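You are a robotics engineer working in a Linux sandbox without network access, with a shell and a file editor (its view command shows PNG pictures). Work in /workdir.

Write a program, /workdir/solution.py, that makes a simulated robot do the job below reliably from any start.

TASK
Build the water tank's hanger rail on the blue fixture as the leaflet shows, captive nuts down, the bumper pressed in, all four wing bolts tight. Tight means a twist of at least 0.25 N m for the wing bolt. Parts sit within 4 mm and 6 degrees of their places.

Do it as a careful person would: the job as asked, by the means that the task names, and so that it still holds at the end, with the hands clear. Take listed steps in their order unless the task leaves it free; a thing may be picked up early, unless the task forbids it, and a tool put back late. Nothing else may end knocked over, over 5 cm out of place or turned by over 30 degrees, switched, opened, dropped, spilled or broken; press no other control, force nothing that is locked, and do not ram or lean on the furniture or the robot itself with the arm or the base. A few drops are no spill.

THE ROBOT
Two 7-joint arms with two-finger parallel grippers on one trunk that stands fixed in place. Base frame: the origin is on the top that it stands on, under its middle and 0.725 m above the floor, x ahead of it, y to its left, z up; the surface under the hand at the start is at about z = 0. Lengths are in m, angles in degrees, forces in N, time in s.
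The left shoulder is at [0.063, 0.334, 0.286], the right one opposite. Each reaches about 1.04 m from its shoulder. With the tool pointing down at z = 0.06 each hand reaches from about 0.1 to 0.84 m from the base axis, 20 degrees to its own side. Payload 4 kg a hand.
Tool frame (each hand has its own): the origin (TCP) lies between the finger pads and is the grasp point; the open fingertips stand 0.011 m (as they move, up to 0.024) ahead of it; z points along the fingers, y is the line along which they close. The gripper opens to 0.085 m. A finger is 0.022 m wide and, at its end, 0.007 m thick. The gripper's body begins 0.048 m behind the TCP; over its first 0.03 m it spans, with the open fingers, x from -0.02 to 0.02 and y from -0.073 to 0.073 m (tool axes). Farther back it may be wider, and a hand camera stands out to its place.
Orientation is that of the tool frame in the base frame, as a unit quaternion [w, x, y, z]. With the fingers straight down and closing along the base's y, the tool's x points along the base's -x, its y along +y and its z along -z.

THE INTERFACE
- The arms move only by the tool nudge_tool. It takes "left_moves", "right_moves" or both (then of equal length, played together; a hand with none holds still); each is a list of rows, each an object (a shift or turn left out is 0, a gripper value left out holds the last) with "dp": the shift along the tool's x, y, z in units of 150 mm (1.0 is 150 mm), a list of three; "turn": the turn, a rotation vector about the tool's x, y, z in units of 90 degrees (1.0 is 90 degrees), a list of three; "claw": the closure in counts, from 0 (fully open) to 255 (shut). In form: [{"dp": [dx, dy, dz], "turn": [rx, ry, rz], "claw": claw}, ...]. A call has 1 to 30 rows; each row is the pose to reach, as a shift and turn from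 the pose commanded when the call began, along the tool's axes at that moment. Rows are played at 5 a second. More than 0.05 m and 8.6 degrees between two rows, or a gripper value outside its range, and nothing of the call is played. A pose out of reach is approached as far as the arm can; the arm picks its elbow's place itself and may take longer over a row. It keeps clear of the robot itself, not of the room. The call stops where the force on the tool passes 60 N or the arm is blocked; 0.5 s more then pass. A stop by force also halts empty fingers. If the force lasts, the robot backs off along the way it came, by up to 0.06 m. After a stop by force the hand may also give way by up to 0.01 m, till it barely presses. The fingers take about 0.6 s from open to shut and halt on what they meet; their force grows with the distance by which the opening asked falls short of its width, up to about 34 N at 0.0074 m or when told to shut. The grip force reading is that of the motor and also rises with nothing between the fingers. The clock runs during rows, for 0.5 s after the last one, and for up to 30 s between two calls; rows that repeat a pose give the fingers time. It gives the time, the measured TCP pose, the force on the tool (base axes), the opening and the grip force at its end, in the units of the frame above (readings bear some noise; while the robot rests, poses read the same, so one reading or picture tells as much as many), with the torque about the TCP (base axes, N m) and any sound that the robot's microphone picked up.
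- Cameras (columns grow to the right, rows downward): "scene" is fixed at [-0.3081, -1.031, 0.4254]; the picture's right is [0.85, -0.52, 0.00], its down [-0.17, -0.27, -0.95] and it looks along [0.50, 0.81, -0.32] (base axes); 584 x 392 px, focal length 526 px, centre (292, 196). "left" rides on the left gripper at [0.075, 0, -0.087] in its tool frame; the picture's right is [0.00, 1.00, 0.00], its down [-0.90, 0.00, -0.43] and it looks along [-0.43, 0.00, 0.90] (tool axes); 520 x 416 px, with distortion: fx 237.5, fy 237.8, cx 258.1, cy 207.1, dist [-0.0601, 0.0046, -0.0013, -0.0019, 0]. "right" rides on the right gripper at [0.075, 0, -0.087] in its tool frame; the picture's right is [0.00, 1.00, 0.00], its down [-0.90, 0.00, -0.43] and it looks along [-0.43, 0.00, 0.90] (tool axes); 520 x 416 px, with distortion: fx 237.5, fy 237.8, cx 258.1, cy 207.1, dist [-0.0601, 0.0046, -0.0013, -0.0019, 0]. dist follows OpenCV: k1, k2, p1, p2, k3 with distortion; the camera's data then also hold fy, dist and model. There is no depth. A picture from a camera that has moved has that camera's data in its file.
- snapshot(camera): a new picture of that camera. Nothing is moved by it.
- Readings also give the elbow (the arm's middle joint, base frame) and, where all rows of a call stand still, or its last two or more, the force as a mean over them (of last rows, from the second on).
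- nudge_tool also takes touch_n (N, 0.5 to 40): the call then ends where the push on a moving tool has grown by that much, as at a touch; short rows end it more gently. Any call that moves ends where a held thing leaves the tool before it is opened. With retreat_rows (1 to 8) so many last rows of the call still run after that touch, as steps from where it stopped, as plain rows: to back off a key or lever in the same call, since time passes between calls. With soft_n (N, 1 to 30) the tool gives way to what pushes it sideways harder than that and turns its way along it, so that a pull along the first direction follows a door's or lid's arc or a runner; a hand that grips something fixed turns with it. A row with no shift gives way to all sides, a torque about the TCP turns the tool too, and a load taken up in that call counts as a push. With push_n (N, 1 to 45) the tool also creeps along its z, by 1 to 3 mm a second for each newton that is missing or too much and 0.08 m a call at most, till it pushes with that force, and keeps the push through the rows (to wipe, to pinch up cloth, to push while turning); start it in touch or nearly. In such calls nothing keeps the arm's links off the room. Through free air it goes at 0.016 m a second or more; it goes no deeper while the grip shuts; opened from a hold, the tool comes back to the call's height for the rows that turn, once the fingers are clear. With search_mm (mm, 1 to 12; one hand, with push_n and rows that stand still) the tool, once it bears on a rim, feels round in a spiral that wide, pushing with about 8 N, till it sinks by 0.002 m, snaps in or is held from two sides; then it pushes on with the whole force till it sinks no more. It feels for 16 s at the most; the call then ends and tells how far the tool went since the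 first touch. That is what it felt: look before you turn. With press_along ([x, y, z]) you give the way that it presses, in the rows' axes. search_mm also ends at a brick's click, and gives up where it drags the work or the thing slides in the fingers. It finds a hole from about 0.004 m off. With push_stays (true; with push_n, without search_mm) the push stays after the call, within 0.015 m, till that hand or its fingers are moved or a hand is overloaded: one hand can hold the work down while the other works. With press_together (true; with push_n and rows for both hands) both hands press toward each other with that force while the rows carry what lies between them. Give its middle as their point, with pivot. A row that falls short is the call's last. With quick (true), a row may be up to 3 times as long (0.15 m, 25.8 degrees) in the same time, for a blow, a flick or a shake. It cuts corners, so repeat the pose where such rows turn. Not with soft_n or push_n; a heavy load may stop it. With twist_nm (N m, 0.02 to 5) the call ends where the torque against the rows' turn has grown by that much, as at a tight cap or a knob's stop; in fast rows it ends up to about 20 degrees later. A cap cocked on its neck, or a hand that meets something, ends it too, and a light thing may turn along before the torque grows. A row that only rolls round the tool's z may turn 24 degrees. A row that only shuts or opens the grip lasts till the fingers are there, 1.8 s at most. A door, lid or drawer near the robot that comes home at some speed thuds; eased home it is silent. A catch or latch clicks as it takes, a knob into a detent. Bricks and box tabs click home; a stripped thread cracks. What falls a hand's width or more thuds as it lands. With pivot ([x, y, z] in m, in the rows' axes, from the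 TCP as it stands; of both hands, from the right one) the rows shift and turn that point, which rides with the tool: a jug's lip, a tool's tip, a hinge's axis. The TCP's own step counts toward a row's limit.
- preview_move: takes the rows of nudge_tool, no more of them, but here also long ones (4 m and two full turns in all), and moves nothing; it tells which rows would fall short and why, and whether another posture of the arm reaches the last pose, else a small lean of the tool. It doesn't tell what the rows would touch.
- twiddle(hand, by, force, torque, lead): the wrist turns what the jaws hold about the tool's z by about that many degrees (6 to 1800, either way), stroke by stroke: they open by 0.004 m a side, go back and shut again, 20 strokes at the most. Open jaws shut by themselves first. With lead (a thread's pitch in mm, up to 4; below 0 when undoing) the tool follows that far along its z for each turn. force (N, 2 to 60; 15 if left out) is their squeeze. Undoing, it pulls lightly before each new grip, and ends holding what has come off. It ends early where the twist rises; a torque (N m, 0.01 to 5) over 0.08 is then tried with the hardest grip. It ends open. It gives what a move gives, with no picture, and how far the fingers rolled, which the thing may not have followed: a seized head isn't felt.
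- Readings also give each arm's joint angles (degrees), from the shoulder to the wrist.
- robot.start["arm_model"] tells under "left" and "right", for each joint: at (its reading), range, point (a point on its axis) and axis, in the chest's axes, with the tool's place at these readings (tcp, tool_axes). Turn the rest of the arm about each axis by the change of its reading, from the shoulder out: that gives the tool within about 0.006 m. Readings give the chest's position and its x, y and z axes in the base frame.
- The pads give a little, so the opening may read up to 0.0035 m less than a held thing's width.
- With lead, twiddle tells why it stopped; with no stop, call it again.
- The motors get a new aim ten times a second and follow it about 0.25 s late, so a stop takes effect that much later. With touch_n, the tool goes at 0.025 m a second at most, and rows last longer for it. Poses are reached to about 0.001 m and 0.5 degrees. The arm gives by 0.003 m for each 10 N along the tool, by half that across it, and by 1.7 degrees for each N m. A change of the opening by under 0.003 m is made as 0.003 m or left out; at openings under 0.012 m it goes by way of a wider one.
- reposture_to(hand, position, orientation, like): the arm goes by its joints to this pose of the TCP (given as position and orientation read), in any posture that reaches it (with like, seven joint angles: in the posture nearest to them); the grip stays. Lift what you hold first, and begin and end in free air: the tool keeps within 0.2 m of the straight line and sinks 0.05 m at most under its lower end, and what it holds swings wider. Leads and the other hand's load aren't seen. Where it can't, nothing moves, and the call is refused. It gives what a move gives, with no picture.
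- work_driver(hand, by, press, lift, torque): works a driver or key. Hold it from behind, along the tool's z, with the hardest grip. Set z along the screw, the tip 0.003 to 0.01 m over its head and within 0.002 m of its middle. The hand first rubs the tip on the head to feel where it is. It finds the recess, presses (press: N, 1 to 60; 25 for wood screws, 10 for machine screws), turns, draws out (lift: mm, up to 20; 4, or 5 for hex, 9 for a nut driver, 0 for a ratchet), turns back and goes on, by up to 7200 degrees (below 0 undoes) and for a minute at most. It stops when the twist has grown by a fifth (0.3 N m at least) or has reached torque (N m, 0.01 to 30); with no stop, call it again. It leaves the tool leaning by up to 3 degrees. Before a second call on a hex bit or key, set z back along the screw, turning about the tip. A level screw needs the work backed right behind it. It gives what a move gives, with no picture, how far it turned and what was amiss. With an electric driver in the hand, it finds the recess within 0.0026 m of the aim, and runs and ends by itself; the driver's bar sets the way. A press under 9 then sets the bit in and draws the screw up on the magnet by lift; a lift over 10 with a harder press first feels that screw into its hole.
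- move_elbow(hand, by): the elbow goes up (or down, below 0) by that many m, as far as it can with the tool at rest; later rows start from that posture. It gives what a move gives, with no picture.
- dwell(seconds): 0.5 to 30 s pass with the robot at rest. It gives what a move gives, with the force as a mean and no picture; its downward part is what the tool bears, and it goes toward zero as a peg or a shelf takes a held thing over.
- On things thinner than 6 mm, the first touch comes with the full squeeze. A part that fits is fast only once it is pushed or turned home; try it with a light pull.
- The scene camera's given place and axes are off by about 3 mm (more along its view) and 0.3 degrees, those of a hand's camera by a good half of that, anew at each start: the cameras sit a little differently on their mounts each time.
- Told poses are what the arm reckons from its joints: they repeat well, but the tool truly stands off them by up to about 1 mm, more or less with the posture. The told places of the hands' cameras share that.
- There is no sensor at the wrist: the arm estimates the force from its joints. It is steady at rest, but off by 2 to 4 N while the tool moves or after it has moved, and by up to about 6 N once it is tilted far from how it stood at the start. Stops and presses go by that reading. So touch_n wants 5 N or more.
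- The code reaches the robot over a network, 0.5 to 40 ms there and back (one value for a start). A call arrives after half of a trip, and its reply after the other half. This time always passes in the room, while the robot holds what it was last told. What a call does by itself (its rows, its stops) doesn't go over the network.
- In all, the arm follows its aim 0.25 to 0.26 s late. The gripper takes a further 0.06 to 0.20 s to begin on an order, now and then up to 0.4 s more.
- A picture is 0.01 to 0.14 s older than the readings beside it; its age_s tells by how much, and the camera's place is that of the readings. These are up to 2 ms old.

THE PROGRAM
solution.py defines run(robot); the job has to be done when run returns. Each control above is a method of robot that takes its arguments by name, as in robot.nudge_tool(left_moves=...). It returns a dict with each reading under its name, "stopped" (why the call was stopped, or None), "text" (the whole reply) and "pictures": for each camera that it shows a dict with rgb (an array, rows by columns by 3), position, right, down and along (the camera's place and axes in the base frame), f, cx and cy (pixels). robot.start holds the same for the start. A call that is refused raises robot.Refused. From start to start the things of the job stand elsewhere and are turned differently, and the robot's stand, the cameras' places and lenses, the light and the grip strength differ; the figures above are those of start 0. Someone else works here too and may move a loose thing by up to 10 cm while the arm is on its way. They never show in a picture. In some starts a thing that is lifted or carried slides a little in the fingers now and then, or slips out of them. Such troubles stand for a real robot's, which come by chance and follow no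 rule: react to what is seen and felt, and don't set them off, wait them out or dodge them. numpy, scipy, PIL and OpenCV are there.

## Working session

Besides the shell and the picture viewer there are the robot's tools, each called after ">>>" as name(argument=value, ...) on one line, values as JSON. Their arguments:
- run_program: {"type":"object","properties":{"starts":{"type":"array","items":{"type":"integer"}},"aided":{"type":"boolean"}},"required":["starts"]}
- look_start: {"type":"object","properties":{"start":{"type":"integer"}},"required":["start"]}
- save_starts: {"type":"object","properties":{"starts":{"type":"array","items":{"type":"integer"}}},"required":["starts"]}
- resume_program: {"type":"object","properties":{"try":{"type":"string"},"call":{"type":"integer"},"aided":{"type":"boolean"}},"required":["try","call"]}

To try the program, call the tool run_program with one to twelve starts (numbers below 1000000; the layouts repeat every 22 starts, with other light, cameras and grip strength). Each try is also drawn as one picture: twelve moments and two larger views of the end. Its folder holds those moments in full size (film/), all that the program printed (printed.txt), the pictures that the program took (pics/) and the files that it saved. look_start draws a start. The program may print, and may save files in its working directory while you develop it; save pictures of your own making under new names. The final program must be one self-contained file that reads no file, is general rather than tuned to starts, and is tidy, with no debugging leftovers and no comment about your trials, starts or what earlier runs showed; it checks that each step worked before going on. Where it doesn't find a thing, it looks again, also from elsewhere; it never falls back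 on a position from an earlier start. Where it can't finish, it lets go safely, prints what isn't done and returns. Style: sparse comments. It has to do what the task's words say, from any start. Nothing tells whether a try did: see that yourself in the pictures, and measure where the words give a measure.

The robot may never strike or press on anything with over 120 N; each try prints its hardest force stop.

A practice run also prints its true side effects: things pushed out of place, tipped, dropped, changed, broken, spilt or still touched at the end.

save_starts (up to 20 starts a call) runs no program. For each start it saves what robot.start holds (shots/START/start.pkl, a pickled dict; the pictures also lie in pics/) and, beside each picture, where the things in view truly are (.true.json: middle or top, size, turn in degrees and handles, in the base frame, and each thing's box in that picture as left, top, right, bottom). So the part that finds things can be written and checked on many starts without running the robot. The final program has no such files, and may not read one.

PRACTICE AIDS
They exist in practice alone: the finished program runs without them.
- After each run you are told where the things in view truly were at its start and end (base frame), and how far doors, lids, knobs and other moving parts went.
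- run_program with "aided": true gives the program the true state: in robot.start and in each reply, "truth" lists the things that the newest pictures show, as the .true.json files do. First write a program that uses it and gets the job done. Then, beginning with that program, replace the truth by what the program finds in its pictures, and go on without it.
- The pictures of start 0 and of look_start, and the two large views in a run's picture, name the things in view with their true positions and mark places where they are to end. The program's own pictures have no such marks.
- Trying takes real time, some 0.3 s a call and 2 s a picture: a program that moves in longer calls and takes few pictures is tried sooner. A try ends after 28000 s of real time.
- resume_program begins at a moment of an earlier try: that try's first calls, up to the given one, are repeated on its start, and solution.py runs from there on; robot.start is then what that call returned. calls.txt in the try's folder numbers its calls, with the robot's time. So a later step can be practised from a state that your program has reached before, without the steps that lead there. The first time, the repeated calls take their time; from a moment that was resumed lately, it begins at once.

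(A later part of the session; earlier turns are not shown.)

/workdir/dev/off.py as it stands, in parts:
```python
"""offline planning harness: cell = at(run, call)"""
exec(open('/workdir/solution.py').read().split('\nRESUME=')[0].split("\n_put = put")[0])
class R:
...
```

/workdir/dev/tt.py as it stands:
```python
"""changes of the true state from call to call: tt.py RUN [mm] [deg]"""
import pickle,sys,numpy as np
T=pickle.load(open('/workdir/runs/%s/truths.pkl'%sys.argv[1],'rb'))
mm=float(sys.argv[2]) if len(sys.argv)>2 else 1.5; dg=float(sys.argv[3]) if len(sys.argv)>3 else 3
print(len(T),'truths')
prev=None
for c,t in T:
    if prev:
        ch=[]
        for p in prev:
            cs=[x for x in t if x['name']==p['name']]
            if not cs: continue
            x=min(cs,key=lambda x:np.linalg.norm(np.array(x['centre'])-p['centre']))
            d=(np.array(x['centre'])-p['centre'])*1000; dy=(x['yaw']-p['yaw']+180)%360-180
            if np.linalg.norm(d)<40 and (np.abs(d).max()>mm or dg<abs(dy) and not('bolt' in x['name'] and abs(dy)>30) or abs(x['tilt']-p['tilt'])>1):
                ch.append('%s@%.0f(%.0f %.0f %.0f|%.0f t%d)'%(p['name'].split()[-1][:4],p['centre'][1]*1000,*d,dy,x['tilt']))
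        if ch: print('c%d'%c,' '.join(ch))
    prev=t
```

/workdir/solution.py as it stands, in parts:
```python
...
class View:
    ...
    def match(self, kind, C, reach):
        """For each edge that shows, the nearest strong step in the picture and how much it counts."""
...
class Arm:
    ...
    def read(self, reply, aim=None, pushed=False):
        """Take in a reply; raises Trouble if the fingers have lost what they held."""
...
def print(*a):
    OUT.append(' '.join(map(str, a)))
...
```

```bash
cd /workdir; cat dev/vision.py dev/search.py
```

```text
# ---------------------------------------------------------------- pictures

BOX_WIRE = np.array([np.roll((t, a, b), k) for t in np.linspace(-1, 1, 9)
                     for a in (-1, 1) for b in (-1, 1) for k in range(3)])


class View:
    """A hand camera's picture, with where it was taken from and what the robot hides in it."""

    def __init__(self, picture, arm):
        rgb = picture['rgb'].astype(np.float32)
        if arm.white is None:
            upper = rgb[:len(rgb) // 2].reshape(-1, 3)
            arm.white = np.median(upper[upper.mean(1) >= np.median(upper.mean(1))], 0)
        self.rgb = rgb / arm.white
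        self.soft = cv2.GaussianBlur(2 * self.rgb - self.rgb.mean(2, keepdims=True), (0, 0), 0.6)
        self.field = edge_field(self.soft).astype(np.float32)
        u, _, vt = np.linalg.svd(np.array([picture[k] for k in ('right', 'down', 'along')], float).T)
        self.told = pose(picture['position'], u @ vt)
        self.arm, self.tool = arm, arm.tool
        self.focal = np.array([picture['f'], picture.get('fy', picture['f'])])
        self.centre = np.array([picture['cx'], picture['cy']])
        self.lens = picture.get('dist', np.zeros(5))
        hidden = self.shade(moved(self.tool, finger_boxes(arm.width), 0.001) + moved(np.eye(4), POLE, 0.004))
        self.clear = np.pad(1 - hidden[3:-3, 3:-3], 3)
        self.blocks = []

    @property
    def camera(self):
        return self.told @ self.arm.mount

    def pixels(self, points):
        """Where points in the camera's frame show."""
        xy = np.clip(points[..., :2] / np.maximum(points[..., 2:], 0.005), -2, 2)
        x, y = xy[..., 0], xy[..., 1]
        k1, k2, p1, p2, k3 = self.lens
        r2 = x * x + y * y
        k = 1 + r2 * (k1 + r2 * (k2 + r2 * k3))
        bent = np.stack([x * k + 2 * p1 * x * y + p2 * (r2 + 2 * x * x),
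                         y * k + 2 * p2 * x * y + p1 * (r2 + 2 * y * y)], -1)
        return bent * self.focal + self.centre

    def project(self, points):
        return self.pixels(apply(inv(self.camera), points))

    def shade(self, boxes):
        """Where in the picture these boxes show."""
        mask = np.zeros(self.rgb.shape[:2], np.float32)
        for B, half in boxes:
            wire = apply(inv(self.camera) @ B, BOX_WIRE * half)
            wire = wire[wire[:, 2] > 0.01]
            if len(wire) > 2:
                cv2.fillConvexPoly(mask, cv2.convexHull(np.round(self.pixels(wire)).astype(np.int32)), 1)
        return mask

    def among(self, boxes):
        """The same view, knowing that these boxes hide what lies in or behind them."""
        view = copy.copy(self)
        view.blocks = moved(inv(self.camera), boxes, -0.0012)
        return view

    @staticmethod
    def pick(image, uv, way=cv2.INTER_LINEAR):
        if not uv.size:
            return np.zeros(uv.shape[:-1] + image.shape[2:])
        grid = uv.reshape(-1, uv.shape[-2], 2).astype(np.float32)
        parts = [cv2.remap(image, grid[k:k + 30000], None, way) for k in range(0, len(grid), 30000)]
        return np.concatenate(parts).reshape(uv.shape[:-1] + image.shape[2:])

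    def outline(self, kind, C):
        """The edges of a thing at C (camera frame) that show: places, pixels and outward directions."""
        edges = placed(C, kind.edges)
        first, second = (np.einsum('na,na->n', edges[:, k], edges[:, 0]) < 0 for k in (1, 2))
        shown = np.where(edges[:, 3, 0] > 0, first, first != second) & (edges[:, 0, 2] > 0.03)
        edges, places = edges[shown], kind.edges[shown, 0]
        own = moved(C, kind.boxes, -0.0015)
        enter, leave = crossings(np.zeros(3), edges[:, 0], *stack(own + self.blocks))
        passed = np.where(np.arange(enter.shape[1]) < len(own), leave, enter)
        shown = ~((enter < leave) & (enter > 0) & (passed < 1)).any(1)
        edges, places = edges[shown], places[shown]
        uv = self.pixels(edges[:, 0])
        along = self.pixels(edges[:, 0] + 0.001 * np.cross(edges[:, 1], edges[:, 2])) - uv
        out = along[:, ::-1] * (1, -1) / (np.linalg.norm(along, axis=1)[:, None] + 1e-9)
        out *= np.sign(((self.pixels(edges[:, 0] + 0.001 * edges[:, 2]) - uv) * out).sum(1))[:, None]
        free = self.pick(self.clear, uv[:, None] + out[:, None] * np.array([[-2], [0], [2]])).min(1, initial=1) > 0.99
        return places[free], uv[free], out[free]

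    def match(self, kind, C, reach):
        """For each edge that shows, the nearest strong step in the picture and how much it counts."""
        places, uv, out = self.outline(kind, C)
        offsets = np.arange(-reach - 1, reach + 1.01, 0.5)
        profile = self.pick(self.soft, uv[:, None] + out[:, None] * offsets[:, None], cv2.INTER_CUBIC)
        step = np.linalg.norm(profile[:, 2:] - profile[:, :-2], axis=2)
        peak = (step[:, 1:-1] >= step[:, :-2]) & (step[:, 1:-1] > step[:, 2:])
        best = (np.sqrt(step[:, 1:-1]) * peak * np.exp(-0.5 * (offsets[2:-2] / reach) ** 2)).argmax(1)
        rows = np.arange(len(best))
        a, b, c = (step[rows, best + k] for k in range(3))
        off = offsets[best + 2] + np.clip(0.25 * (a - c) / np.minimum(a - 2 * b + c, -1e-6), -0.5, 0.5)
        contrast = b / (profile[rows, best + 2].mean(1) + 0.15)
        return places, uv + out * off[:, None], out, peak[rows, best] * ramp(contrast, 0.04, 0.2)

    def plan(self, z, low, high, size):
        """The picture laid flat at height z: colours, where they are seen, and the grid's places."""
        x, y = np.meshgrid(np.arange(low[0], high[0], size), np.arange(low[1], high[1], size))
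        places = np.stack([x, y, np.full_like(x, z)], -1)
        uv = self.project(places)
        return self.pick(self.rgb, uv), self.pick(self.clear, uv), places


def fit_edges(kind, views, relate, count, reaches):
    """Fit `count` unknowns, each about 0 +- 1; relate(x) gives the thing in each camera's frame.

    Returns them, the share of the shown edges that were met, and how many edges show.
    """
    x = np.zeros(count + 1)
    for reach in reaches:
        found = [view.match(kind, C, reach) for view, C in zip(views, relate(x[:-1]))]
        trust = np.concatenate([f[3] for f in found])
        if len(trust) < 8:
            return x[:-1], 0.0, len(trust)

        def misses(x):
            return np.concatenate([((view.pixels(apply(C, places)) - uv) * out).sum(1) + 0.3 * x[-1]
                                   for view, C, (places, uv, out, _) in zip(views, relate(x[:-1]), found)])

        miss = misses(x)
        share = min(1.0, 150 / len(trust))
        J = np.stack([(misses(x + 0.01 * e) - miss) / 0.01 for e in np.eye(len(x))], 1)
        step = np.zeros(len(x))
        for _ in range(4):
            weight = share * trust / (1 + ((miss + J @ step) / (0.3 * reach)) ** 2)
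            step = -np.linalg.solve(J.T @ (J * weight[:, None]) + np.eye(len(x)), J.T @ (weight * miss) + x)
        x = x + step
    met = np.minimum(1, 2 * trust) * (np.abs(misses(x)) < 0.9)
    return x[:-1], float(met.mean()), len(trust)


def fit(kind, T, views, spread, reaches=(4, 3, 2, 1.5, 1.5), about=None):
    """Move a thing onto its edges; `spread` is how far it may be off (x, y, z in mm, then degrees).

    The spread counts in the thing's own frame, or in the frame `about`.
    """
    about = T if about is None else about
    scale = np.array(spread) * np.repeat([0.001, np.pi / 180], 3)
    backs, inner = [inv(view.camera) @ about for view in views], inv(about) @ T

    def relate(x):
        D = twist(x * scale) @ inner
        return [back @ D for back in backs]

    x, met, shown = fit_edges(kind, views, relate, 6, reaches)
    return about @ twist(x * scale) @ inner, met, shown


def hunt(kind, T, views, spans, about=None):
    """The pose near T whose edges agree best with the pictures, from a grid of (span, step) per axis."""
    axes = [np.arange(-(span // step), span // step + 1) * step if span else [0.0] for span, step in spans]
    grid = np.array(list(itertools.product(*axes)))
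    turns = Rotation.from_rotvec(np.radians(grid[:, 3:])).as_matrix()
    about = T if about is None else about
    inner = inv(about) @ T
    score, total = np.zeros(len(grid)), 0
    for view in views:
        C = inv(view.camera) @ about
        places, _, out = view.outline(kind, C @ inner)
        keep = slice(None, None, len(places) // 90 + 1)
        angle = 2 * np.arctan2(out[keep, 1], out[keep, 0])
        uv = view.pixels(apply(C, apply(inner, places[keep]) @ turns.transpose(0, 2, 1) + grid[:, None, :3] / 1000))
        field = view.pick(view.field, uv)
        score += ((field[..., 0] * np.cos(angle) + field[..., 1] * np.sin(angle)) * view.pick(view.clear, uv)).sum(1)
        total += len(angle)
    far = np.linalg.norm(grid / np.maximum(np.abs(grid).max(0), 1), axis=1)
    best = np.argmax(score / max(total, 1) - 0.05 * far)
    return about @ pose(grid[best, :3] / 1000, turns[best]) @ inner


@functools.lru_cache(None)
def stencils(kind, size, yaw):
    """Masks for a thing seen from above: its top face, what lies round it, and its edges' directions."""
    hx, hy, _ = kind.face
    mm = 1000 * size
    n = int((math.hypot(hx, hy or 0) + 10) / mm) + 1
    grid = np.stack(np.meshgrid(*[np.arange(-n, n + 1) * mm] * 2), -1) @ turn('z', yaw)[:2, :2]
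    x, y = grid[..., 0], grid[..., 1]
    depth = hx - np.hypot(x, y) if hy is None else np.minimum(hx - np.abs(x), hy - np.abs(y))
    for cx, cy, r in kind.holes:
        depth = np.minimum(depth, np.hypot(x - cx, y - cy) - r)
    inside = ramp(depth, 0, 2) * (1 - 0.85 * ramp(depth, 10, 14))
    around = ramp(depth, 0, -2) * ramp(depth, -10, -7)
    band = ramp(np.abs(depth), 1.3 * mm, 0.3 * mm)
    angle = 2 * np.arctan2(*np.gradient(depth))
    masks = inside / inside.sum(), around / around.sum(), band * np.cos(angle), band * np.sin(angle)
    return [(mask / (1 if k < 2 else band.sum())).astype(np.float32) for k, mask in enumerate(masks)]


def edge_field(rgb):
    """Edges as vectors of twice their direction, up to 1 long."""
    gx, gy = (cv2.Sobel(rgb, cv2.CV_32F, *d) / 8 for d in ((1, 0), (0, 1)))
    field = np.dstack([(gx * gx - gy * gy).sum(2), 2 * (gx * gy).sum(2)])
    size = np.linalg.norm(field, axis=2) + 1e-9
    return field * (ramp(np.sqrt(size) / (rgb.mean(2) + 0.15), 0.02, 0.12) / size)[..., None]


def spot(kind, view, z, low, high, count):
    """The likeliest places of a thing that lies level at height z, as (score, pose)."""
    hx, hy, top = kind.face
    size = float(np.clip(hx / 20000, 0.001, 0.003))
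    edge = math.hypot(hx, hy or 0) / 1000 + 0.012
    rgb, seen, places = view.plan(z + top / 1000, np.array(low) - edge, np.array(high) + edge, size)
    both = np.dstack([kind.colour(rgb) * seen, seen]).astype(np.float32)
    field = (edge_field(rgb) * seen[..., None]).astype(np.float32)
    best, best_yaw = np.zeros(seen.shape), np.zeros(seen.shape)
    for yaw in np.arange(0, kind.period or 1, min(6, 360 // hx)):
        inside, around, *edges = (cv2.filter2D(image, -1, mask, borderType=cv2.BORDER_CONSTANT) for image, mask in
                                  zip((both, both, field[..., 0], field[..., 1]), stencils(kind, size, yaw)))
        filled = inside[..., 0] / np.maximum(inside[..., 1], 0.75)
        spilt = around[..., 0] / np.maximum(around[..., 1], 0.1)
        score = (filled * (1 + sum(edges) / np.maximum(around[..., 1], 0.75)) - spilt) / 2
        score *= ramp(around[..., 1], 0.4, 0.7)
        best_yaw[score > best] = yaw
        best = np.maximum(best, score)
    best[((places[..., :2] < low) | (places[..., :2] > high)).any(-1)] = 0
    out = []
    while len(out) < count and best.max() > 0.2:
        at = np.unravel_index(best.argmax(), best.shape)
        out.append((float(best[at]), flat(*places[at][:2], z, best_yaw[at])))
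        local = np.abs(apply(inv(out[-1][1]), places)[..., :2]) * 1000
        best[(local < 1.5 * np.array([hx, hy or hx])).all(-1)] = 0
    return out


def calibrate(views, T):
    """Fit the fixture's place and how the cameras sit on their mounts; returns the place and the share met."""
    arms = list({view.arm.name: view.arm for view in views}.values())
    level, loose = np.array([0.005, 0.005, 0, 0, 0, 0.03]), np.repeat([0.0015, 0.002], 3)

    def unpack(x):
        return T @ twist(x[:6] * level), {arm: twist(v * loose) for arm, v in zip(arms, x[6:].reshape(-1, 6))}

    def relate(x):
        where, mounts = unpack(x)
        return [inv(view.told @ mounts[view.arm]) @ where for view in views]

    x, met, _ = fit_edges(FIXTURE, views, relate, 6 + 6 * len(arms), (6, 4, 3, 2, 1.5, 1.5))
    where, mounts = unpack(x)
    for arm in arms:
        arm.mount = mounts[arm]
    return where, met


# ---------------------------------------------------------------- search for a part that may lie any way

def unexplained(view, kind, things):
    """For each pixel, how much it stands out in the colour of a kind where no known thing accounts for that."""
    looks, covered = kind.colour(view.rgb) * view.clear, 0
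    for thing in things:
        own = 1 if thing.kind.colour is kind.colour or thing.kind is LEAFLET else thing.kind.colour(view.rgb)
        looks = looks * (1 - view.shade(moved(np.eye(4), thing.boxes, 0.001)) * own)
        covered = np.maximum(covered, view.shade(moved(np.eye(4), thing.boxes[:1], -0.002)))
        if thing.kind is FIXTURE:
            looks = looks * (1 - 0.7 * view.shade(thing.boxes[1:2]))
    grey = np.clip(view.rgb.mean(2) * 160, 0, 255).astype(np.uint8)
    dark = ramp(grey / (cv2.medianBlur(grey, 71) + 1.0), 0.85, 0.65)
    stands_out = np.max([dark, covered, np.linalg.norm(view.field, axis=2)], 0)
    return cv2.erode(looks.astype(np.float32), np.ones((3, 3))) * stands_out


def suspects(kind, views, things, point, count):
    """The places near a point where the pictures agree that something unexplained lies."""
    xy = np.arange(-0.2, 0.2, 0.004)
    grid = np.stack(np.meshgrid(point[0] + xy, point[1] + xy, np.arange(0.008, 0.09, 0.008)), -1).reshape(-1, 3)
    total, seen = np.zeros(len(grid)), np.zeros(len(grid))
    for view in views:
        size = 0.5 * np.median(kind.half) * view.focal[0] / np.linalg.norm(view.camera[:3, 3] - point)
        strange = cv2.GaussianBlur(unexplained(view, kind, things), (0, 0), size)
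        uv = view.project(grid)[:, None]
        clear = view.pick(view.clear, uv)[:, 0]
        total += clear * np.log(0.03 + view.pick(strange, uv)[:, 0])
        seen += clear
    score = np.where(seen > 1.5, np.exp(total / np.maximum(seen, 1)), 0)
    score *= np.exp(-np.linalg.norm(grid[:, :2] - point[:2], axis=1) / 0.4)
    out = []
    while len(out) < count and score.max() > 0.04:
        out.append(grid[score.argmax()])
        score[np.linalg.norm((grid - out[-1]) * (1, 1, 0.6), axis=1) < 0.012 + 0.6 * kind.half.max()] = 0
    return out


@functools.lru_cache(None)
def attitudes(kind):
    """Turns that cover the ways in which a part can lie."""
    step = min(20, math.degrees(0.011 / kind.half.max()))
    steep = math.degrees(math.asin(min(1, 0.04 / kind.half.max())))
    lengthwise = kind.period and kind.half.argmax() == 0
    rolls = range(0, 360 if lengthwise else kind.period or 1, 30)
    return [turn('z', yaw) @ turn('y', pitch) @ turn('x', roll) @ turn('y', 0 if lengthwise else 90)
            for pitch in np.linspace(-steep, steep, 2 * round(steep / step) + 1)
            for yaw in np.linspace(0, 180 if lengthwise else 360, endpoint=False,
                                   num=1 + int((180 if lengthwise else 360) * math.cos(math.radians(pitch)) / step))
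            for roll in rolls]


def responses(view, play):
    """For eight directions, how near each pixel is to an edge that runs so, over what is usual around it."""
    out = []
    for angle in np.arange(8) * np.pi / 4:
        along = np.maximum(view.field @ np.array([np.cos(angle), np.sin(angle)], np.float32), 0) ** 1.5 * view.clear
        near = cv2.GaussianBlur(cv2.dilate(along, np.ones((2 * play + 1,) * 2)), (0, 0), play)
        out.append(np.pad(near - 0.6 * cv2.GaussianBlur(near, (0, 0), 12), 50))
    return out


def ways_to_lie(kind, views, middle, taken, count):
    """The poses near a place, in any attitude, whose outlines agree best with the pictures."""
    span = max(0.018, 0.4 * kind.half.max())
    offsets = np.array(list(itertools.product(*[np.linspace(-span, span, 15)] * 2, np.arange(-0.018, 0.02, 0.003))))
    for other in taken:
        offsets = offsets[np.linalg.norm(middle + offsets - other, axis=1) > 0.014]
    if not len(offsets):
        return []
    sights = []
    for view in views:
        shift = np.round(view.project(middle + offsets) - view.project(middle)).astype(int)
        n = min(40, np.abs(shift).max())
        sights.append((view.among([]), inv(view.camera), responses(view, 2 if kind.period else 1), n, np.clip(shift, -n, n) + n))
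    found = []
    for R in attitudes(kind):
        T = pose(middle - R @ kind.middle, R)
        score = np.where(kind.lowest(T) + offsets[:, 2] > -0.005, 0.0, -9.0)
        for view, back, maps, n, at in sights:
            _, uv, out = view.outline(kind, back @ T)
            keep = slice(None, None, len(uv) // 50 + 1)
            ways = np.round(np.arctan2(out[keep, 1], out[keep, 0]) * 8 / np.pi).astype(int) % 8
            total = np.zeros((2 * n + 1,) * 2, np.float32)
            for (u, v), k in zip(np.round(uv[keep]).astype(int) + 50, ways):
                total += maps[k][v - n:v + n + 1, u - n:u + n + 1]
            score += total[at[:, 1], at[:, 0]] / (len(ways) + 8)
        found.append((score.max(), shifted(T, offsets[score.argmax()])))
    return [T for _, T in sorted(found, key=lambda f: -f[0])[:count]]


def borne(kind, T, things):
    """Whether the table or a known thing lies right under a part."""
    if kind.lowest(T) < 0.004:
        return kind.lowest(T) > -0.005
    points = apply(T, kind.edges[:, 0])
    boxes = stack([b for thing in things for b in thing.boxes])
    above, below = (ball_gaps(points + dz * UP, np.zeros(len(points)), *boxes).min(1) < 0 for dz in (0.003, -0.004))
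    return (below & ~above).sum() > 1


def evidence(kind, T, views):
    """How well the pictures bear out a part at T, by its edges and by its colour; two of them have to."""
    shares, weights = [], []
    for view in views:
        C = inv(view.camera) @ T
        places, uv, out, trust = view.match(kind, C, 1.5)
        if len(trust) > 7:
            miss = ((view.pixels(apply(C, places)) - uv) * out).sum(1) - 0.2
            colour = kind.colour(view.pick(view.rgb, (uv - 1.5 * out)[:, None])).mean()
            shares.append((np.minimum(1, 2 * trust) * (np.abs(miss) < 1)).mean() * ramp(colour, 0.2, 0.7))
            bare = view.among([])
            bare.clear = np.ones_like(view.clear)
            weights.append(min(1, 1.6 * len(trust) / (len(bare.outline(kind, C)[0]) + 15)))
    return float(np.dot(shares, weights) / max(sum(weights), 1.6))


def allowance(kind, T, things):
    """A factor for outlines that are faint, or that the fixture's lettering or an upright rail meet as well."""
    if kind is BUMPER and T[2, 2] < 0 or kind is BUSH and T[2, 2] < -0.96 and kind.lowest(T) < 0.004:
        return 1.17
    fixture = next(thing for thing in things if thing.kind is FIXTURE)
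    if kind is BOLT and (np.abs(apply(inv(fixture.T) @ T, kind.middle)) < (0.11, 0.05, 0.028)).all():
        return 0.78
    return 0.9 if kind is RAIL and T[2, 2] < 0 else 1


def fit_free(kind, T, views, reaches=(6, 4, 3, 2, 1.5, 1.5)):
    """Fit all six ways in which a part may be off."""
    sway = min(12, math.degrees(0.005 / kind.half.max()))
    return fit(kind, T, views, (4, 4, 4, 12, sway, sway * bool(kind.period)), reaches, T @ pose(kind.middle))[0]


def right_way_up(T, views):
    """A pad's faces differ only in where its small holes let the light through."""
    def light(T):
        holes = apply(T, np.array([(x, y, 4) for x, y, _ in STRIP_HOLES[2:]]) / 1000)
        return sum(view.pick(view.rgb.mean(2), view.project(holes)[:, None]).sum() for view in views)

    upper, lower = sorted([T, T @ pose((0, 0, 0.008)) @ FLIP], key=tilt_of)
    note('light', light(upper), light(lower))
    return lower if light(lower) > 1.2 * light(upper) else upper


def locate(kind, views, things, middle, guesses=()):
    """The pose near a place that the pictures bear out best, other than that of a known part, and how well."""
    views = [view.among([b for t in things for b in t.boxes if gap(t.T, pose(middle))[0] < 0.25]) for view in views]
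    known = [apply(t.T, kind.middle) for t in things if t.kind is kind]

    def merit(T):
        return evidence(kind, T, views) * allowance(kind, T, things)

    poses = [fit_free(kind, T, views) for T in [*guesses, *ways_to_lie(kind, views, middle, known, 30)]]
    fits = [(T, merit(T)) for T in poses if borne(kind, T, things)
            and all(np.linalg.norm(apply(T, kind.middle) - p) > 0.012 for p in known)]
    T, met = max(fits, key=lambda f: f[1], default=(pose(middle), 0))
    if abs(T[2, 2]) > 0.96:
        level = flat(*apply(T, kind.middle), yaw_of(T)) @ (np.eye(4) if T[2, 2] > 0 else FLIP) @ pose(-kind.middle)
        raised = kind.lowest(level) > 0.004
        level = level if raised else shifted(level, -kind.lowest(level) * UP)
        level = fit(kind, level, views, (2, 2, 2 * raised, 0, 0, 3 * bool(kind.period)))[0]
        if merit(level) > met - 0.04:
            T, met = level, max(met, merit(level))
    return right_way_up(T, views) if kind is PAD else T, met
```

>>> resume_program(try="046_start121", call=753, aided=true)

```text
start 121: the program ran to its end; ended at 1744 s after 119 calls; force stops 0; side effects: none; picture: runs/053_start121/film.png
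truly, at the start (base frame, m): welded anchor plate middle [0.136, 0.169, 0.021], turned -67.0 degrees; welded anchor plate middle [0.171, 0.086, 0.021], turned -67.0 degrees; welded anchor plate middle [0.209, 0.2, 0.021], turned -67.0 degrees; welded anchor plate middle [0.245, 0.118, 0.021], turned -67.0 degrees; channel rail middle [0.345, -0.151, 0.009], turned -91.0 degrees; rubber pad middle [0.347, 0.122, 0.004], turned -87.0 degrees; strap bracket middle [0.341, -0.441, 0.017], turned -92.0 degrees; rubber pad middle [0.441, 0.151, 0.004], turned -88.0 degrees; strap bracket middle [0.411, -0.501, 0.017], turned -94.0 degrees; flanged bush middle [0.164, -0.455, 0.03], turned -128.0 degrees; flanged bush middle [0.131, -0.497, 0.03], turned -128.0 degrees; flanged bush middle [0.097, -0.54, 0.03], turned -128.0 degrees; flanged bush middle [0.064, -0.582, 0.03], turned -128.0 degrees; wing bolt middle [0.213, -0.493, 0.036], turned -128.0 degrees; wing bolt middle [0.18, -0.535, 0.036], turned -128.0 degrees; wing bolt middle [0.146, -0.578, 0.036], turned -128.0 degrees
truly, at the end (base frame, m): channel rail middle [0.21, -0.186, 0.04], turned -90.0 degrees; rubber pad middle [0.209, -0.095, 0.053], turned -90.0 degrees; strap bracket middle [0.209, -0.275, 0.074], turned -90.0 degrees; rubber pad middle [0.21, -0.275, 0.053], turned -90.0 degrees; strap bracket middle [0.209, -0.095, 0.074], turned -90.0 degrees; flanged bush middle [0.209, -0.32, 0.06], turned -135.0 degrees; flanged bush middle [0.21, -0.23, 0.06], turned -69.0 degrees; flanged bush middle [0.21, -0.141, 0.06], turned -76.0 degrees; wing bolt middle [0.209, -0.319, 0.064], turned -30.0 degrees; wing bolt middle [0.211, -0.23, 0.064], turned -7.0 degrees; wing bolt middle [0.21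, -0.14, 0.064], turned -52.0 degrees; rubber bumper middle [0.21, -0.186, 0.054], turned 72.0 degrees; parts board middle [0.138, -0.537, 0.015], turned -128.0 degrees; carton of tank straps middle [0.565, 0.225, 0.05], turned -92.0 degrees; parts board middle [0.33, -0.657, 0.008], turned -78.0 degrees; parts board middle [0.19, 0.143, 0.012], turned -67.0 degrees
[]
```

```bash
cd /workdir; grep "^\*" runs/053_start121/out.txt | cut -c1-150 | head -60; python3 dev/tt.py 053_start121 1.5 2.5 | head -20
```

```text
* checkpoint 753
* [c761 p1] wings (208.6 -319.9 87.7|170.3 t0.2) 0.6062 12
* [c767 p1] wiggle 0.0000 0.0000 0.0000
* [c769 p1] wiggle 0.0015 0.0000 0.0006
* [c771 p1] wiggle 0.0008 0.0013 0.0007
* [c773 p1] wiggle -0.0007 0.0013 0.0006
* [c775 p1] wiggle -0.0015 0.0000 0.0009
* [c777 p1] wiggle -0.0008 -0.0013 0.0008
* [c779 p1] wiggle 0.0008 -0.0013 0.0008
* [c781 p1] wiggle 0.0021 -0.0021 0.0007
* [c783 p1] wiggle -0.0000 -0.0030 0.0008
* [c785 p1] wiggle -0.0021 -0.0021 0.0011
* [c787 p1] wiggle -0.0030 0.0000 0.0078
* [c855 p1] twist 0.2100 0.0157 (211.8 -320.2 114.1|-45.7 t179.7) (210.8 -320.2 71.9|-18.8 t0.0)
* [c856 p1] twist 0.4300 0.0157 (211.7 -320.3 114.1|-50.2 t179.6) (210.8 -320.2 71.9|-18.8 t0.0)
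* [c857 p1] twist 0.2200 0.0165 (211.6 -320.5 114.1|-55.0 t179.6) (210.8 -320.2 71.9|-18.8 t0.0)
* [c858 p1] twist 0.6000 0.0175 (211.3 -320.5 114.0|-59.7 t179.7) (210.8 -320.2 71.9|-18.8 t0.0)
* checkpoint 860
* [c866 p1] proud -0.0008
119 truths
c768 plat@-321(3 0 -1|0 t3) bolt@-320(2 0 0|0 t3)
c786 plat@-322(-2 1 -2|0 t3) plat@-230(0 0 -2|0 t1) brac@-274(0 -1 -2|0 t1) pad@-275(0 0 -2|0 t1) bush@-321(0 0 -2|0 t3) bush@-230(0 0 -2|0 t1) bolt@-321(-2 0 -2|0 t3)
c787 plat@-321(0 1 -5|-1 t3) plat@-140(0 0 -2|0 t0) plat@-230(0 0 -3|0 t0) rail@-186(0 0 -3|0 t0) pad@-95(0 0 -2|0 t0) brac@-275(0 0 -4|0 t0) pad@-275(0 0 -4|0 t0) brac@-95(0 0 -2|0 t0) bush@-321(0 1 -5|0 t3) bush@-230(0 0 -3|0 t0) bush@-140(0 0 -2|0 t0) bolt@-321(0 2 -5|0 t3) bolt@-230(0 0 -4|0 t0)
c788 plat@-320(0 1 -1|1 t0) plat@-230(0 0 -2|0 t0) brac@-275(0 0 -2|0 t0) pad@-275(0 0 -2|0 t0) bush@-320(0 0 -3|0 t0) bush@-230(0 0 -2|0 t0) bolt@-319(2 0 -1|0 t0)
c810 bolt@-319(0 0 0|-3 t0)
c856 bolt@-319(0 0 0|-5 t0)
c857 bolt@-319(0 0 0|-3 t0)
c858 bolt@-319(0 0 0|-3 t0)
```

```bash
cd /workdir; cat dev/plan.py
```

```text
# ---------------------------------------------------------------- planning

CLUTTER = 0.105
HOVER = 0.045
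OVER_WINGS = 0.029
SWEEP = 0.048
SLOT, PLAY = 0.014, 23
LEANS = (0, 12, -12, 22, -22, 30, -30, 37, -37, 44, -44, 52, -52, 60, -60)
ROUND = tuple(range(0, 360, 15))


class Thing:
    def __init__(self, kind, T):
        self.kind, self.T, self.seen = kind, T, T[:3, 3]
        self.seated = self.started = self.finished = False
        self.lost = self.strayed = self.trusted = self.proud = False
        self.slots, self.failed, self.misses = [], [], []

    @property
    def middle(self):
        return apply(self.T, self.kind.middle)

    @property
    def boxes(self):
        return [] if self.lost else moved(self.T, self.kind.boxes)


class Grip:
    """A way to hold a part: across `width`, between two heights of it (mm), the camera toward a heading.

    The heights count in `frame`; fingers that come from the side pass the middle by `deep`.
    """

    def __init__(self, width, low, high, headings=(0, 180), cost=0.0, along=0.0, frame=np.eye(4), deep=0.0):
        self.width, self.low, self.high, self.along = width / 1000, low / 1000, high / 1000, along / 1000
        self.headings, self.cost, self.frame, self.deep = headings, cost, frame, deep / 1000
        self.wide, self.loose = self.width + 0.016, max(0.014, self.width + 0.009)

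    def tool(self, heading, lean):
        """The tool in the part's frame, with the pads' touch centred on the part."""
        R = pointing_down(heading, lean)
        x, z = np.meshgrid(np.linspace(-0.011, 0.011, 23), tip_ahead(self.width) - np.linspace(0, 0.037, 38))
        pad = np.c_[x.ravel(), np.zeros(x.size), z.ravel()] @ R.T
        lift = self.low - pad[:, 2].min()
        touch = pad[pad[:, 2] + lift <= self.high].mean(0)
        if abs(lean) > 60:
            ahead = R[:, 2] * (1, 1, 0) / np.linalg.norm(R[:2, 2])
            touch += ahead * (((pad - touch) @ ahead).max() - self.deep)
        return self.frame @ pose((self.along - touch[0], -touch[1], lift), R)


GRIPS = {PLATE: [Grip(40, -5, 5), Grip(58, -2, 5, (90, 270), cost=3), Grip(40, 0, 5, cost=4)],
         RAIL: [Grip(50, -12, 3, cost=abs(x) / 8, along=x) for x in (0, 20, -20)],
         BUMPER: [Grip(24, 1.5, 12, ROUND)],
         PAD: [Grip(40, 1.5, 8, cost=abs(x) / 8, along=x) for x in (0, 25, -25)],
         BRACKET: [Grip(4, 14, 34, (90, 270))],
         BUSH: [Grip(24, 1.5, 9, ROUND)],
         BOLT: [Grip(4.4, 15.5, 25)]}


def end_grips(width, low, high, reach):
    """Grips near the ends of a long part that lies upside down."""
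    return [Grip(width, low, high, along=x, frame=FLIP) for x in (reach, -reach)]


# Grips for a part that lies the wrong way up; they leave room for the other hand.
UNDER_GRIPS = {PLATE: [Grip(40, -3.5, 0, frame=FLIP, deep=20), Grip(58, -3.5, 0, (90, 270), frame=FLIP, deep=12),
                       Grip(16.6, 5, 12.5, ROUND, cost=2, frame=FLIP, deep=7)],
               RAIL: end_grips(50, -1.5, 15, 55), PAD: end_grips(40, -6.5, 0, 45), BRACKET: end_grips(40, -5, 0, 45),
               BUMPER: [Grip(8, 0.8, 5, ROUND, frame=FLIP, deep=7)],
               BUSH: [Grip(15, 1.5, 10, ROUND, frame=FLIP, deep=5)],
               BOLT: [Grip(8, 2.5, 35, ROUND, frame=FLIP, deep=4)]}

Plan = collections.namedtuple('Plan', 'thing arm grip lean hold start goal end cost')


def way_up(tool):
    """The steepest way along which open fingers come off a part."""
    way = UP - tool[2, 1] * tool[:3, 1]
    return way / np.linalg.norm(way)


def best_stance(arm, tools, width, obstacles, near, costs=0.0):
    """Of these tool poses the best one that the arm can come down to: (cost, index, posture above it)."""
    steep = np.array([T[2, 2] < -0.45 and abs(T[2, 1]) < 0.65 for T in tools])
    if not steep.any():
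        return None
    q, usable = arm.postures(tools)
    usable &= steep[:, None]
    cost = (np.abs(q - near).max(2) / 150 + ramp(arm.chain.slack(q), 30, 6) + ramp(np.abs(q[..., 4]), 70, 125)
            + np.reshape(costs + np.array([6 * T[2, 1] ** 2 for T in tools]), (-1, 1)))
    if usable.any():
        usable[usable] = arm.clearance(q[usable], obstacles, width, [], alone=True) >= 0
    for k in np.argsort(np.where(usable, cost, np.inf), axis=None)[:usable.sum()]:
        i, j = divmod(k, 2)
        top = max(0.09, 0.148 - tools[i][2, 3])
        steps = [z * way_up(tools[i]) for z in (0.01, 0.022)] + [z * UP for z in (HOVER, 0.07, top)]
        path = arm.follow(q[i, j], [shifted(tools[i], step) for step in steps])
        if path is not None and arm.clearance(path, obstacles, width, [], alone=True).min() >= 0:
            return cost[i, j], i, path[-1]
    return None


def plan_pick(thing, source, arm, grip, lean, obstacles):
    up = (source @ grip.frame)[2]
    level = math.degrees(math.atan2(up[1], up[0])) if grip.headings is ROUND and abs(up[2]) < 0.99 else 0
    holds = [grip.tool(level + heading, lean) for heading in grip.headings]
    pick = best_stance(arm, [source @ G for G in holds], grip.wide, obstacles, arm.joints)
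    if not pick:
        return None
    cost = pick[0] + grip.cost + 4 * thing.failed.count((arm.name, lean))
    return Plan(thing, arm, grip, lean, holds[pick[1]], pick[2], None, None, cost)


def plan_put(pick, goal, obstacles):
    kind = pick.thing.kind
    ways = [goal @ flat(0, 0, 0, yaw) for yaw in ((0, 180) if kind.period and kind is not BOLT else ROUND)]
    put = best_stance(pick.arm, [T @ pick.hold for T in ways], pick.grip.loose, obstacles, pick.start)
    return put and pick._replace(goal=ways[put[1]], end=put[2], cost=pick.cost + put[0] + (pick.lean / 20) ** 2)


def plan_moves(cell, thing, goals, source=None, arms=None, helper=()):
    """For each goal the easiest way to take a thing from `source` and set it down there, or None."""
    source = thing.T if source is None else source
    obstacles = cell.obstacles(thing)
    best = [None] * len(goals)
    for lean, grip, arm in itertools.product(LEANS, GRIPS[thing.kind], arms or cell.arms):
        wanted = [k for k, plan in enumerate(best) if not plan or plan.cost > grip.cost + (lean / 20) ** 2 + 0.3]
        if not wanted or thing.kind is PAD and abs(lean) > 40:
            continue
        pick = plan_pick(thing, source, arm, grip, lean, obstacles + list(helper))
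        for k in wanted if pick else ():
            plan = plan_put(pick, goals[k], obstacles)
            if plan and (not best[k] or plan.cost < best[k].cost):
                best[k] = plan
    return best


def plan_direct(cell, things, goals):
    """Match parts to places; of the moves that can be made, the hardest comes first."""
    plans = [plan_moves(cell, thing, goals) for thing in things]
    pairs = zip(*linear_sum_assignment([[plan.cost if plan else 100 for plan in row] for row in plans]))
    return max((plans[i][j] for i, j in pairs if plans[i][j]), key=lambda plan: plan.cost, default=None)


def plan_relay(cell, thing, goals):
    """A move to a spare place, from where the part can be taken on to one of the goals."""
    plans = [plan for plan in plan_moves(cell, thing, cell.spare_places(thing)) if plan]
    for plan in sorted(plans, key=lambda plan: plan.cost)[:10]:
        if any(plan_moves(cell, thing, goals, plan.goal)):
            return plan
    return None


def under_picks(cell, thing, source):
    """The ways to take a part that lies overturned at `source`."""
    obstacles = cell.obstacles(thing)
    picks = (plan_pick(thing, source, arm, grip, lean, obstacles) for arm in cell.arms
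             for grip in UNDER_GRIPS[thing.kind] for lean in LEANS + (70, -70, 80, -80, 90, -90) * bool(grip.deep))
    return filter(None, picks if tilt_of(source) > 35 else ())


def plan_hand_over(cell, thing, goals):
    """One hand takes an overturned part and holds it upright for the other: (the first pick, the move on)."""
    picks = sorted(under_picks(cell, thing, thing.T), key=lambda p: p.cost + 4 * (1 + (thing.T @ p.hold)[2, 2]))
    tools = [pose((x, y, z), pointing_down(yaw, lean * side)) for x, y, z, yaw, lean, side in itertools.product(
        (0.27, 0.37), (0, 0.15, -0.15), (0.24, 0.33), range(0, 360, 30), (45, 60, 75, 90, 105, 120, 135), (1, -1))]
    reach = {arm: arm.postures(tools) for arm in {pick.arm for pick in picks}}
    for pick in picks:
        arm, (q, usable) = pick.arm, reach[pick.arm]
        places = [T @ inv(pick.hold) for T in tools]
        tilts = np.array([[tilt_of(T)] for T in places])
        cost = np.where(usable & (tilts < 80), ramp(arm.chain.slack(q), 30, 6) + np.abs(q[..., 4]) / 120 + tilts / 30, 99)
        tries = 0
        for k in np.argsort(cost, axis=None)[:(cost < 99).sum()]:
            i, j = divmod(k, 2)
            load = moved(inv(pick.hold), thing.kind.boxes)
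            if tries == 8 or arm.clearance(q[i, j], cell.room() + [cell.slab], pick.grip.wide, load)[0] < 0.015:
                continue
            tries += 1
            for ends in (goals, cell.spare_places(thing)):
                plans = plan_moves(cell, thing, ends, places[i], [arm.other], arm.boxes(q[i, j], pick.grip.width))
                if any(plans):
                    return pick._replace(goal=places[i], end=q[i, j]), min(filter(None, plans), key=lambda p: p.cost)
    return None, None


Draw = collections.namedtuple('Draw', 'thing arm width tool start shift')


def plan_draw(cell, thing, goals):
    """A push with the fingertips that slides a part over the table to where it can be gripped."""
    if thing.kind.lowest(thing.T) > 0.004:
        return None
    obstacles = cell.obstacles(thing)
    points = apply(thing.T, thing.kind.edges[:, 0]) - thing.middle
    height = thing.T[2, 3] + thing.kind.face[2] / 1000 if tilt_of(thing.T) < 5 else 1.6 * thing.middle[2]
    small = bool(cell.slots(thing.kind))
    settled = thing.T if small or tilt_of(thing.T) > 170 else flat(*thing.middle[:2], thing.kind.rest, yaw_of(thing.T))
    headings = (90, 270, 0, 180) + (45, 135, 225, 315) * small
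    for far, heading in itertools.product((0.03, 0.05, 0.08, 0.12), headings):
        way = turn('z', yaw_of(thing.T) + heading)[:, 0]
        there = shifted(settled, far * way)
        passed = [Thing(thing.kind, shifted(thing.T, by * way)) for by in np.arange(far + 0.01, 0.02, -0.02)]
        if not (cell.free(passed[0], thing) and all(cell.free(step, thing, -0.001) for step in passed)
                and (any(plan_moves(cell, thing, goals, there)) or any(under_picks(cell, thing, there)))):
            continue
        widths = (0.06, 0.03) if np.ptp(points @ np.cross(UP, way)) > 0.1 else (0.014, 0)
        for width, lean, side, arm in itertools.product(widths, (0, 12, 22, 30, 37), (0, 180), cell.arms):
            R = pointing_down(yaw_of(thing.T) + heading + side, lean if side else -lean)
            tip = R @ (0, 0, tip_ahead(width)) + 0.011 * (way * math.cos(math.radians(lean))
                                                          - UP * math.sin(math.radians(lean)))
            back = 0.0025 + 0.55 * height * math.tan(math.radians(lean)) - (points @ way).min()
            tool = pose(thing.middle * (1, 1, 0) - back * way + 0.45 * height * UP - tip, R)
            shift = (far + 0.005) * way
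            stance = best_stance(arm, [tool], width, obstacles, arm.joints)
            if stance and best_stance(arm, [shifted(tool, shift)], width, obstacles, stance[2]):
                return Draw(thing, arm, width, tool, stance[2], shift)
    return None


def plan_strokes(cell, bolt):
    """For long clockwise strokes over a bolt: the arm, its first heading, how far it can turn, a posture above."""
    yaws, obstacles, choices = np.arange(360, 0, -3), cell.obstacles(bolt), []
    tools = [flat(*bolt.T[:2, 3], z, yaw) @ GRIPS[BOLT][0].tool(0, 0) for z in (0.08 + OVER_WINGS, 0.07) for yaw in yaws]
    for arm in cell.arms:
        postures, usable = arm.postures(tools)
        for q, free in zip(postures.swapaxes(0, 1), usable.T):
            if free.any():
                free[free] = arm.clearance(q[free], obstacles, SWEEP, [], alone=True) > -0.002
            for k, yaw in enumerate(yaws):
                window = (k + np.arange(75)) % len(yaws)
                count = np.append(free.reshape(2, -1).all(0)[window], False).argmin()
                if count > 61:
                    score = count + arm.chain.slack(q[window[:count]]).min() / 15
                    choices.append((score, arm, yaw, 3 * (count - 1), q[window[43]]))
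    return choices and max(choices, key=lambda choice: choice[0])[1:]
```

```bash
cd /workdir; cp -r dev /tmp/dev_backup_0400; cat > dev/fin.py <<'E'
import ast, re, sys
parts = 'kin solids shapes vision search motion plan cell job'.split()
text = ''.join(open(f'/workdir/dev/{p}.py').read() for p in parts)
text = ''.join(l for l in text.splitlines(True) if not re.match(r'\s*(note|checkpoint)\(', l))
out = sys.argv[1] if len(sys.argv) > 1 else '/workdir/solution.py'
open(out, 'w').write(text)
tree = ast.parse(text)
assert not re.search(r'\b(note|checkpoint|traceback|pickle|truth|open)\(?\b(?<!open)', text.replace('open ', '')) , re.findall(r'.*\b(?:note|checkpoint|traceback|pickle|truth)\b.*', text)
loads = [n.id for n in ast.walk(tree) if isinstance(n, ast.Name) and isinstance(n.ctx, ast.Load)]
attrs = [n.attr for n in ast.walk(tree) if isinstance(n, ast.Attribute) and isinstance(n.ctx, ast.Load)]
strings = [n.value for n in ast.walk(tree) if isinstance(n, ast.Constant) and isinstance(n.value, str)]
for n in ast.walk(tree):
    if isinstance(n, (ast.FunctionDef, ast.ClassDef)) and n.name not in loads + attrs and not n.name.startswith('__') and n.name != 'run':
        print('unused def', n.name)
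    if isinstance(n, ast.Attribute) and isinstance(n.ctx, ast.Store) and n.attr not in attrs + strings:
        print('unused attr', n.attr, n.lineno)
    if isinstance(n, ast.FunctionDef):
        used = {m.id for m in ast.walk(n) if isinstance(m, ast.Name) and isinstance(m.ctx, ast.Load)}
        made = {m.id for m in ast.walk(n) if isinstance(m, ast.Name) and isinstance(m.ctx, ast.Store)}
        made |= {a.arg for a in n.args.args} | {h.name for h in ast.walk(n) if isinstance(h, ast.ExceptHandler) and h.name}
        for v in made - used - {'_', 'self'}:
            print('unused local', v, 'in', n.name)
for n in tree.body:
    names = [m.id for m in ast.walk(n) if isinstance(m, ast.Name) and isinstance(m.ctx, ast.Store)] if isinstance(n, ast.Assign) else \
        [(a.asname or a.name) for a in n.names] if isinstance(n, (ast.Import, ast.ImportFrom)) else []
    for v in names:
        if v not in loads and v != '_': print('unused global', v)
import builtins
defined = {m.id for m in ast.walk(tree) if isinstance(m, ast.Name) and isinstance(m.ctx, ast.Store)} | {n.name for n in ast.walk(tree) if isinstance(n, (ast.FunctionDef, ast.ClassDef, ast.ExceptHandler))} | {a.arg for a in ast.walk(tree) if isinstance(a, ast.arg)} | {(a.asname or a.name) for a in ast.walk(tree) if isinstance(a, ast.alias)} | set(dir(builtins))
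print('undefined', set(loads) - defined)
for k, l in enumerate(text.splitlines(), 1):
    if len(l) > 120: print('long', k, len(l), l.strip()[:60])
print(len(text.splitlines()), 'lines')
E
python3 dev/fin.py /tmp/final.py; cat dev/sub.py
```

```text
unused local shown in refit
unused local angle in check_hold
unused local why in transfer
unused local why in build
unused def force
unused local shown in find
unused local score in find_scenery
undefined set()
long 735 129 sights.append((view.among([]), inv(view.camera), responses(v
long 919 121 rows = [{'dp': (D[:3, 3] / 0.15).tolist(), 'turn': (np.degre
long 973 122 B, b = stack(things + moved(np.eye(4), POLE, 0.012) + moved(
long 1302 122 cost = np.where(usable & (tilts < 80), ramp(arm.chain.slack(
long 1354 121 tools = [flat(*bolt.T[:2, 3], z, yaw) @ GRIPS[BOLT][0].tool(
long 1780 124 put(cell, plan, guided if aside(source, plan.goal) < 0.01 or
long 1914 121 plans = [plan_pick(pad, pad.T, arm, grip, lean, cell.obstacl
long 2137 123 left += [(count(STEPS[2], 'finished'), 'bumper not pressed i
2153 lines
def sub(f,*pairs):
    f='/workdir/dev/'+f; s=open(f).read()
    for a,b in pairs:
        assert s.count(a)==1,(f,a,s.count(a))
        s=s.replace(a,b)
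    open(f,'w').write(s)
def swap(f,start,end,text):
    f='/workdir/dev/'+f; s=open(f).read()
    a=s.index(start); b=s.index(end,a+1) if end else len(s)
    open(f,'w').write(s[:a]+text+s[b:])
```

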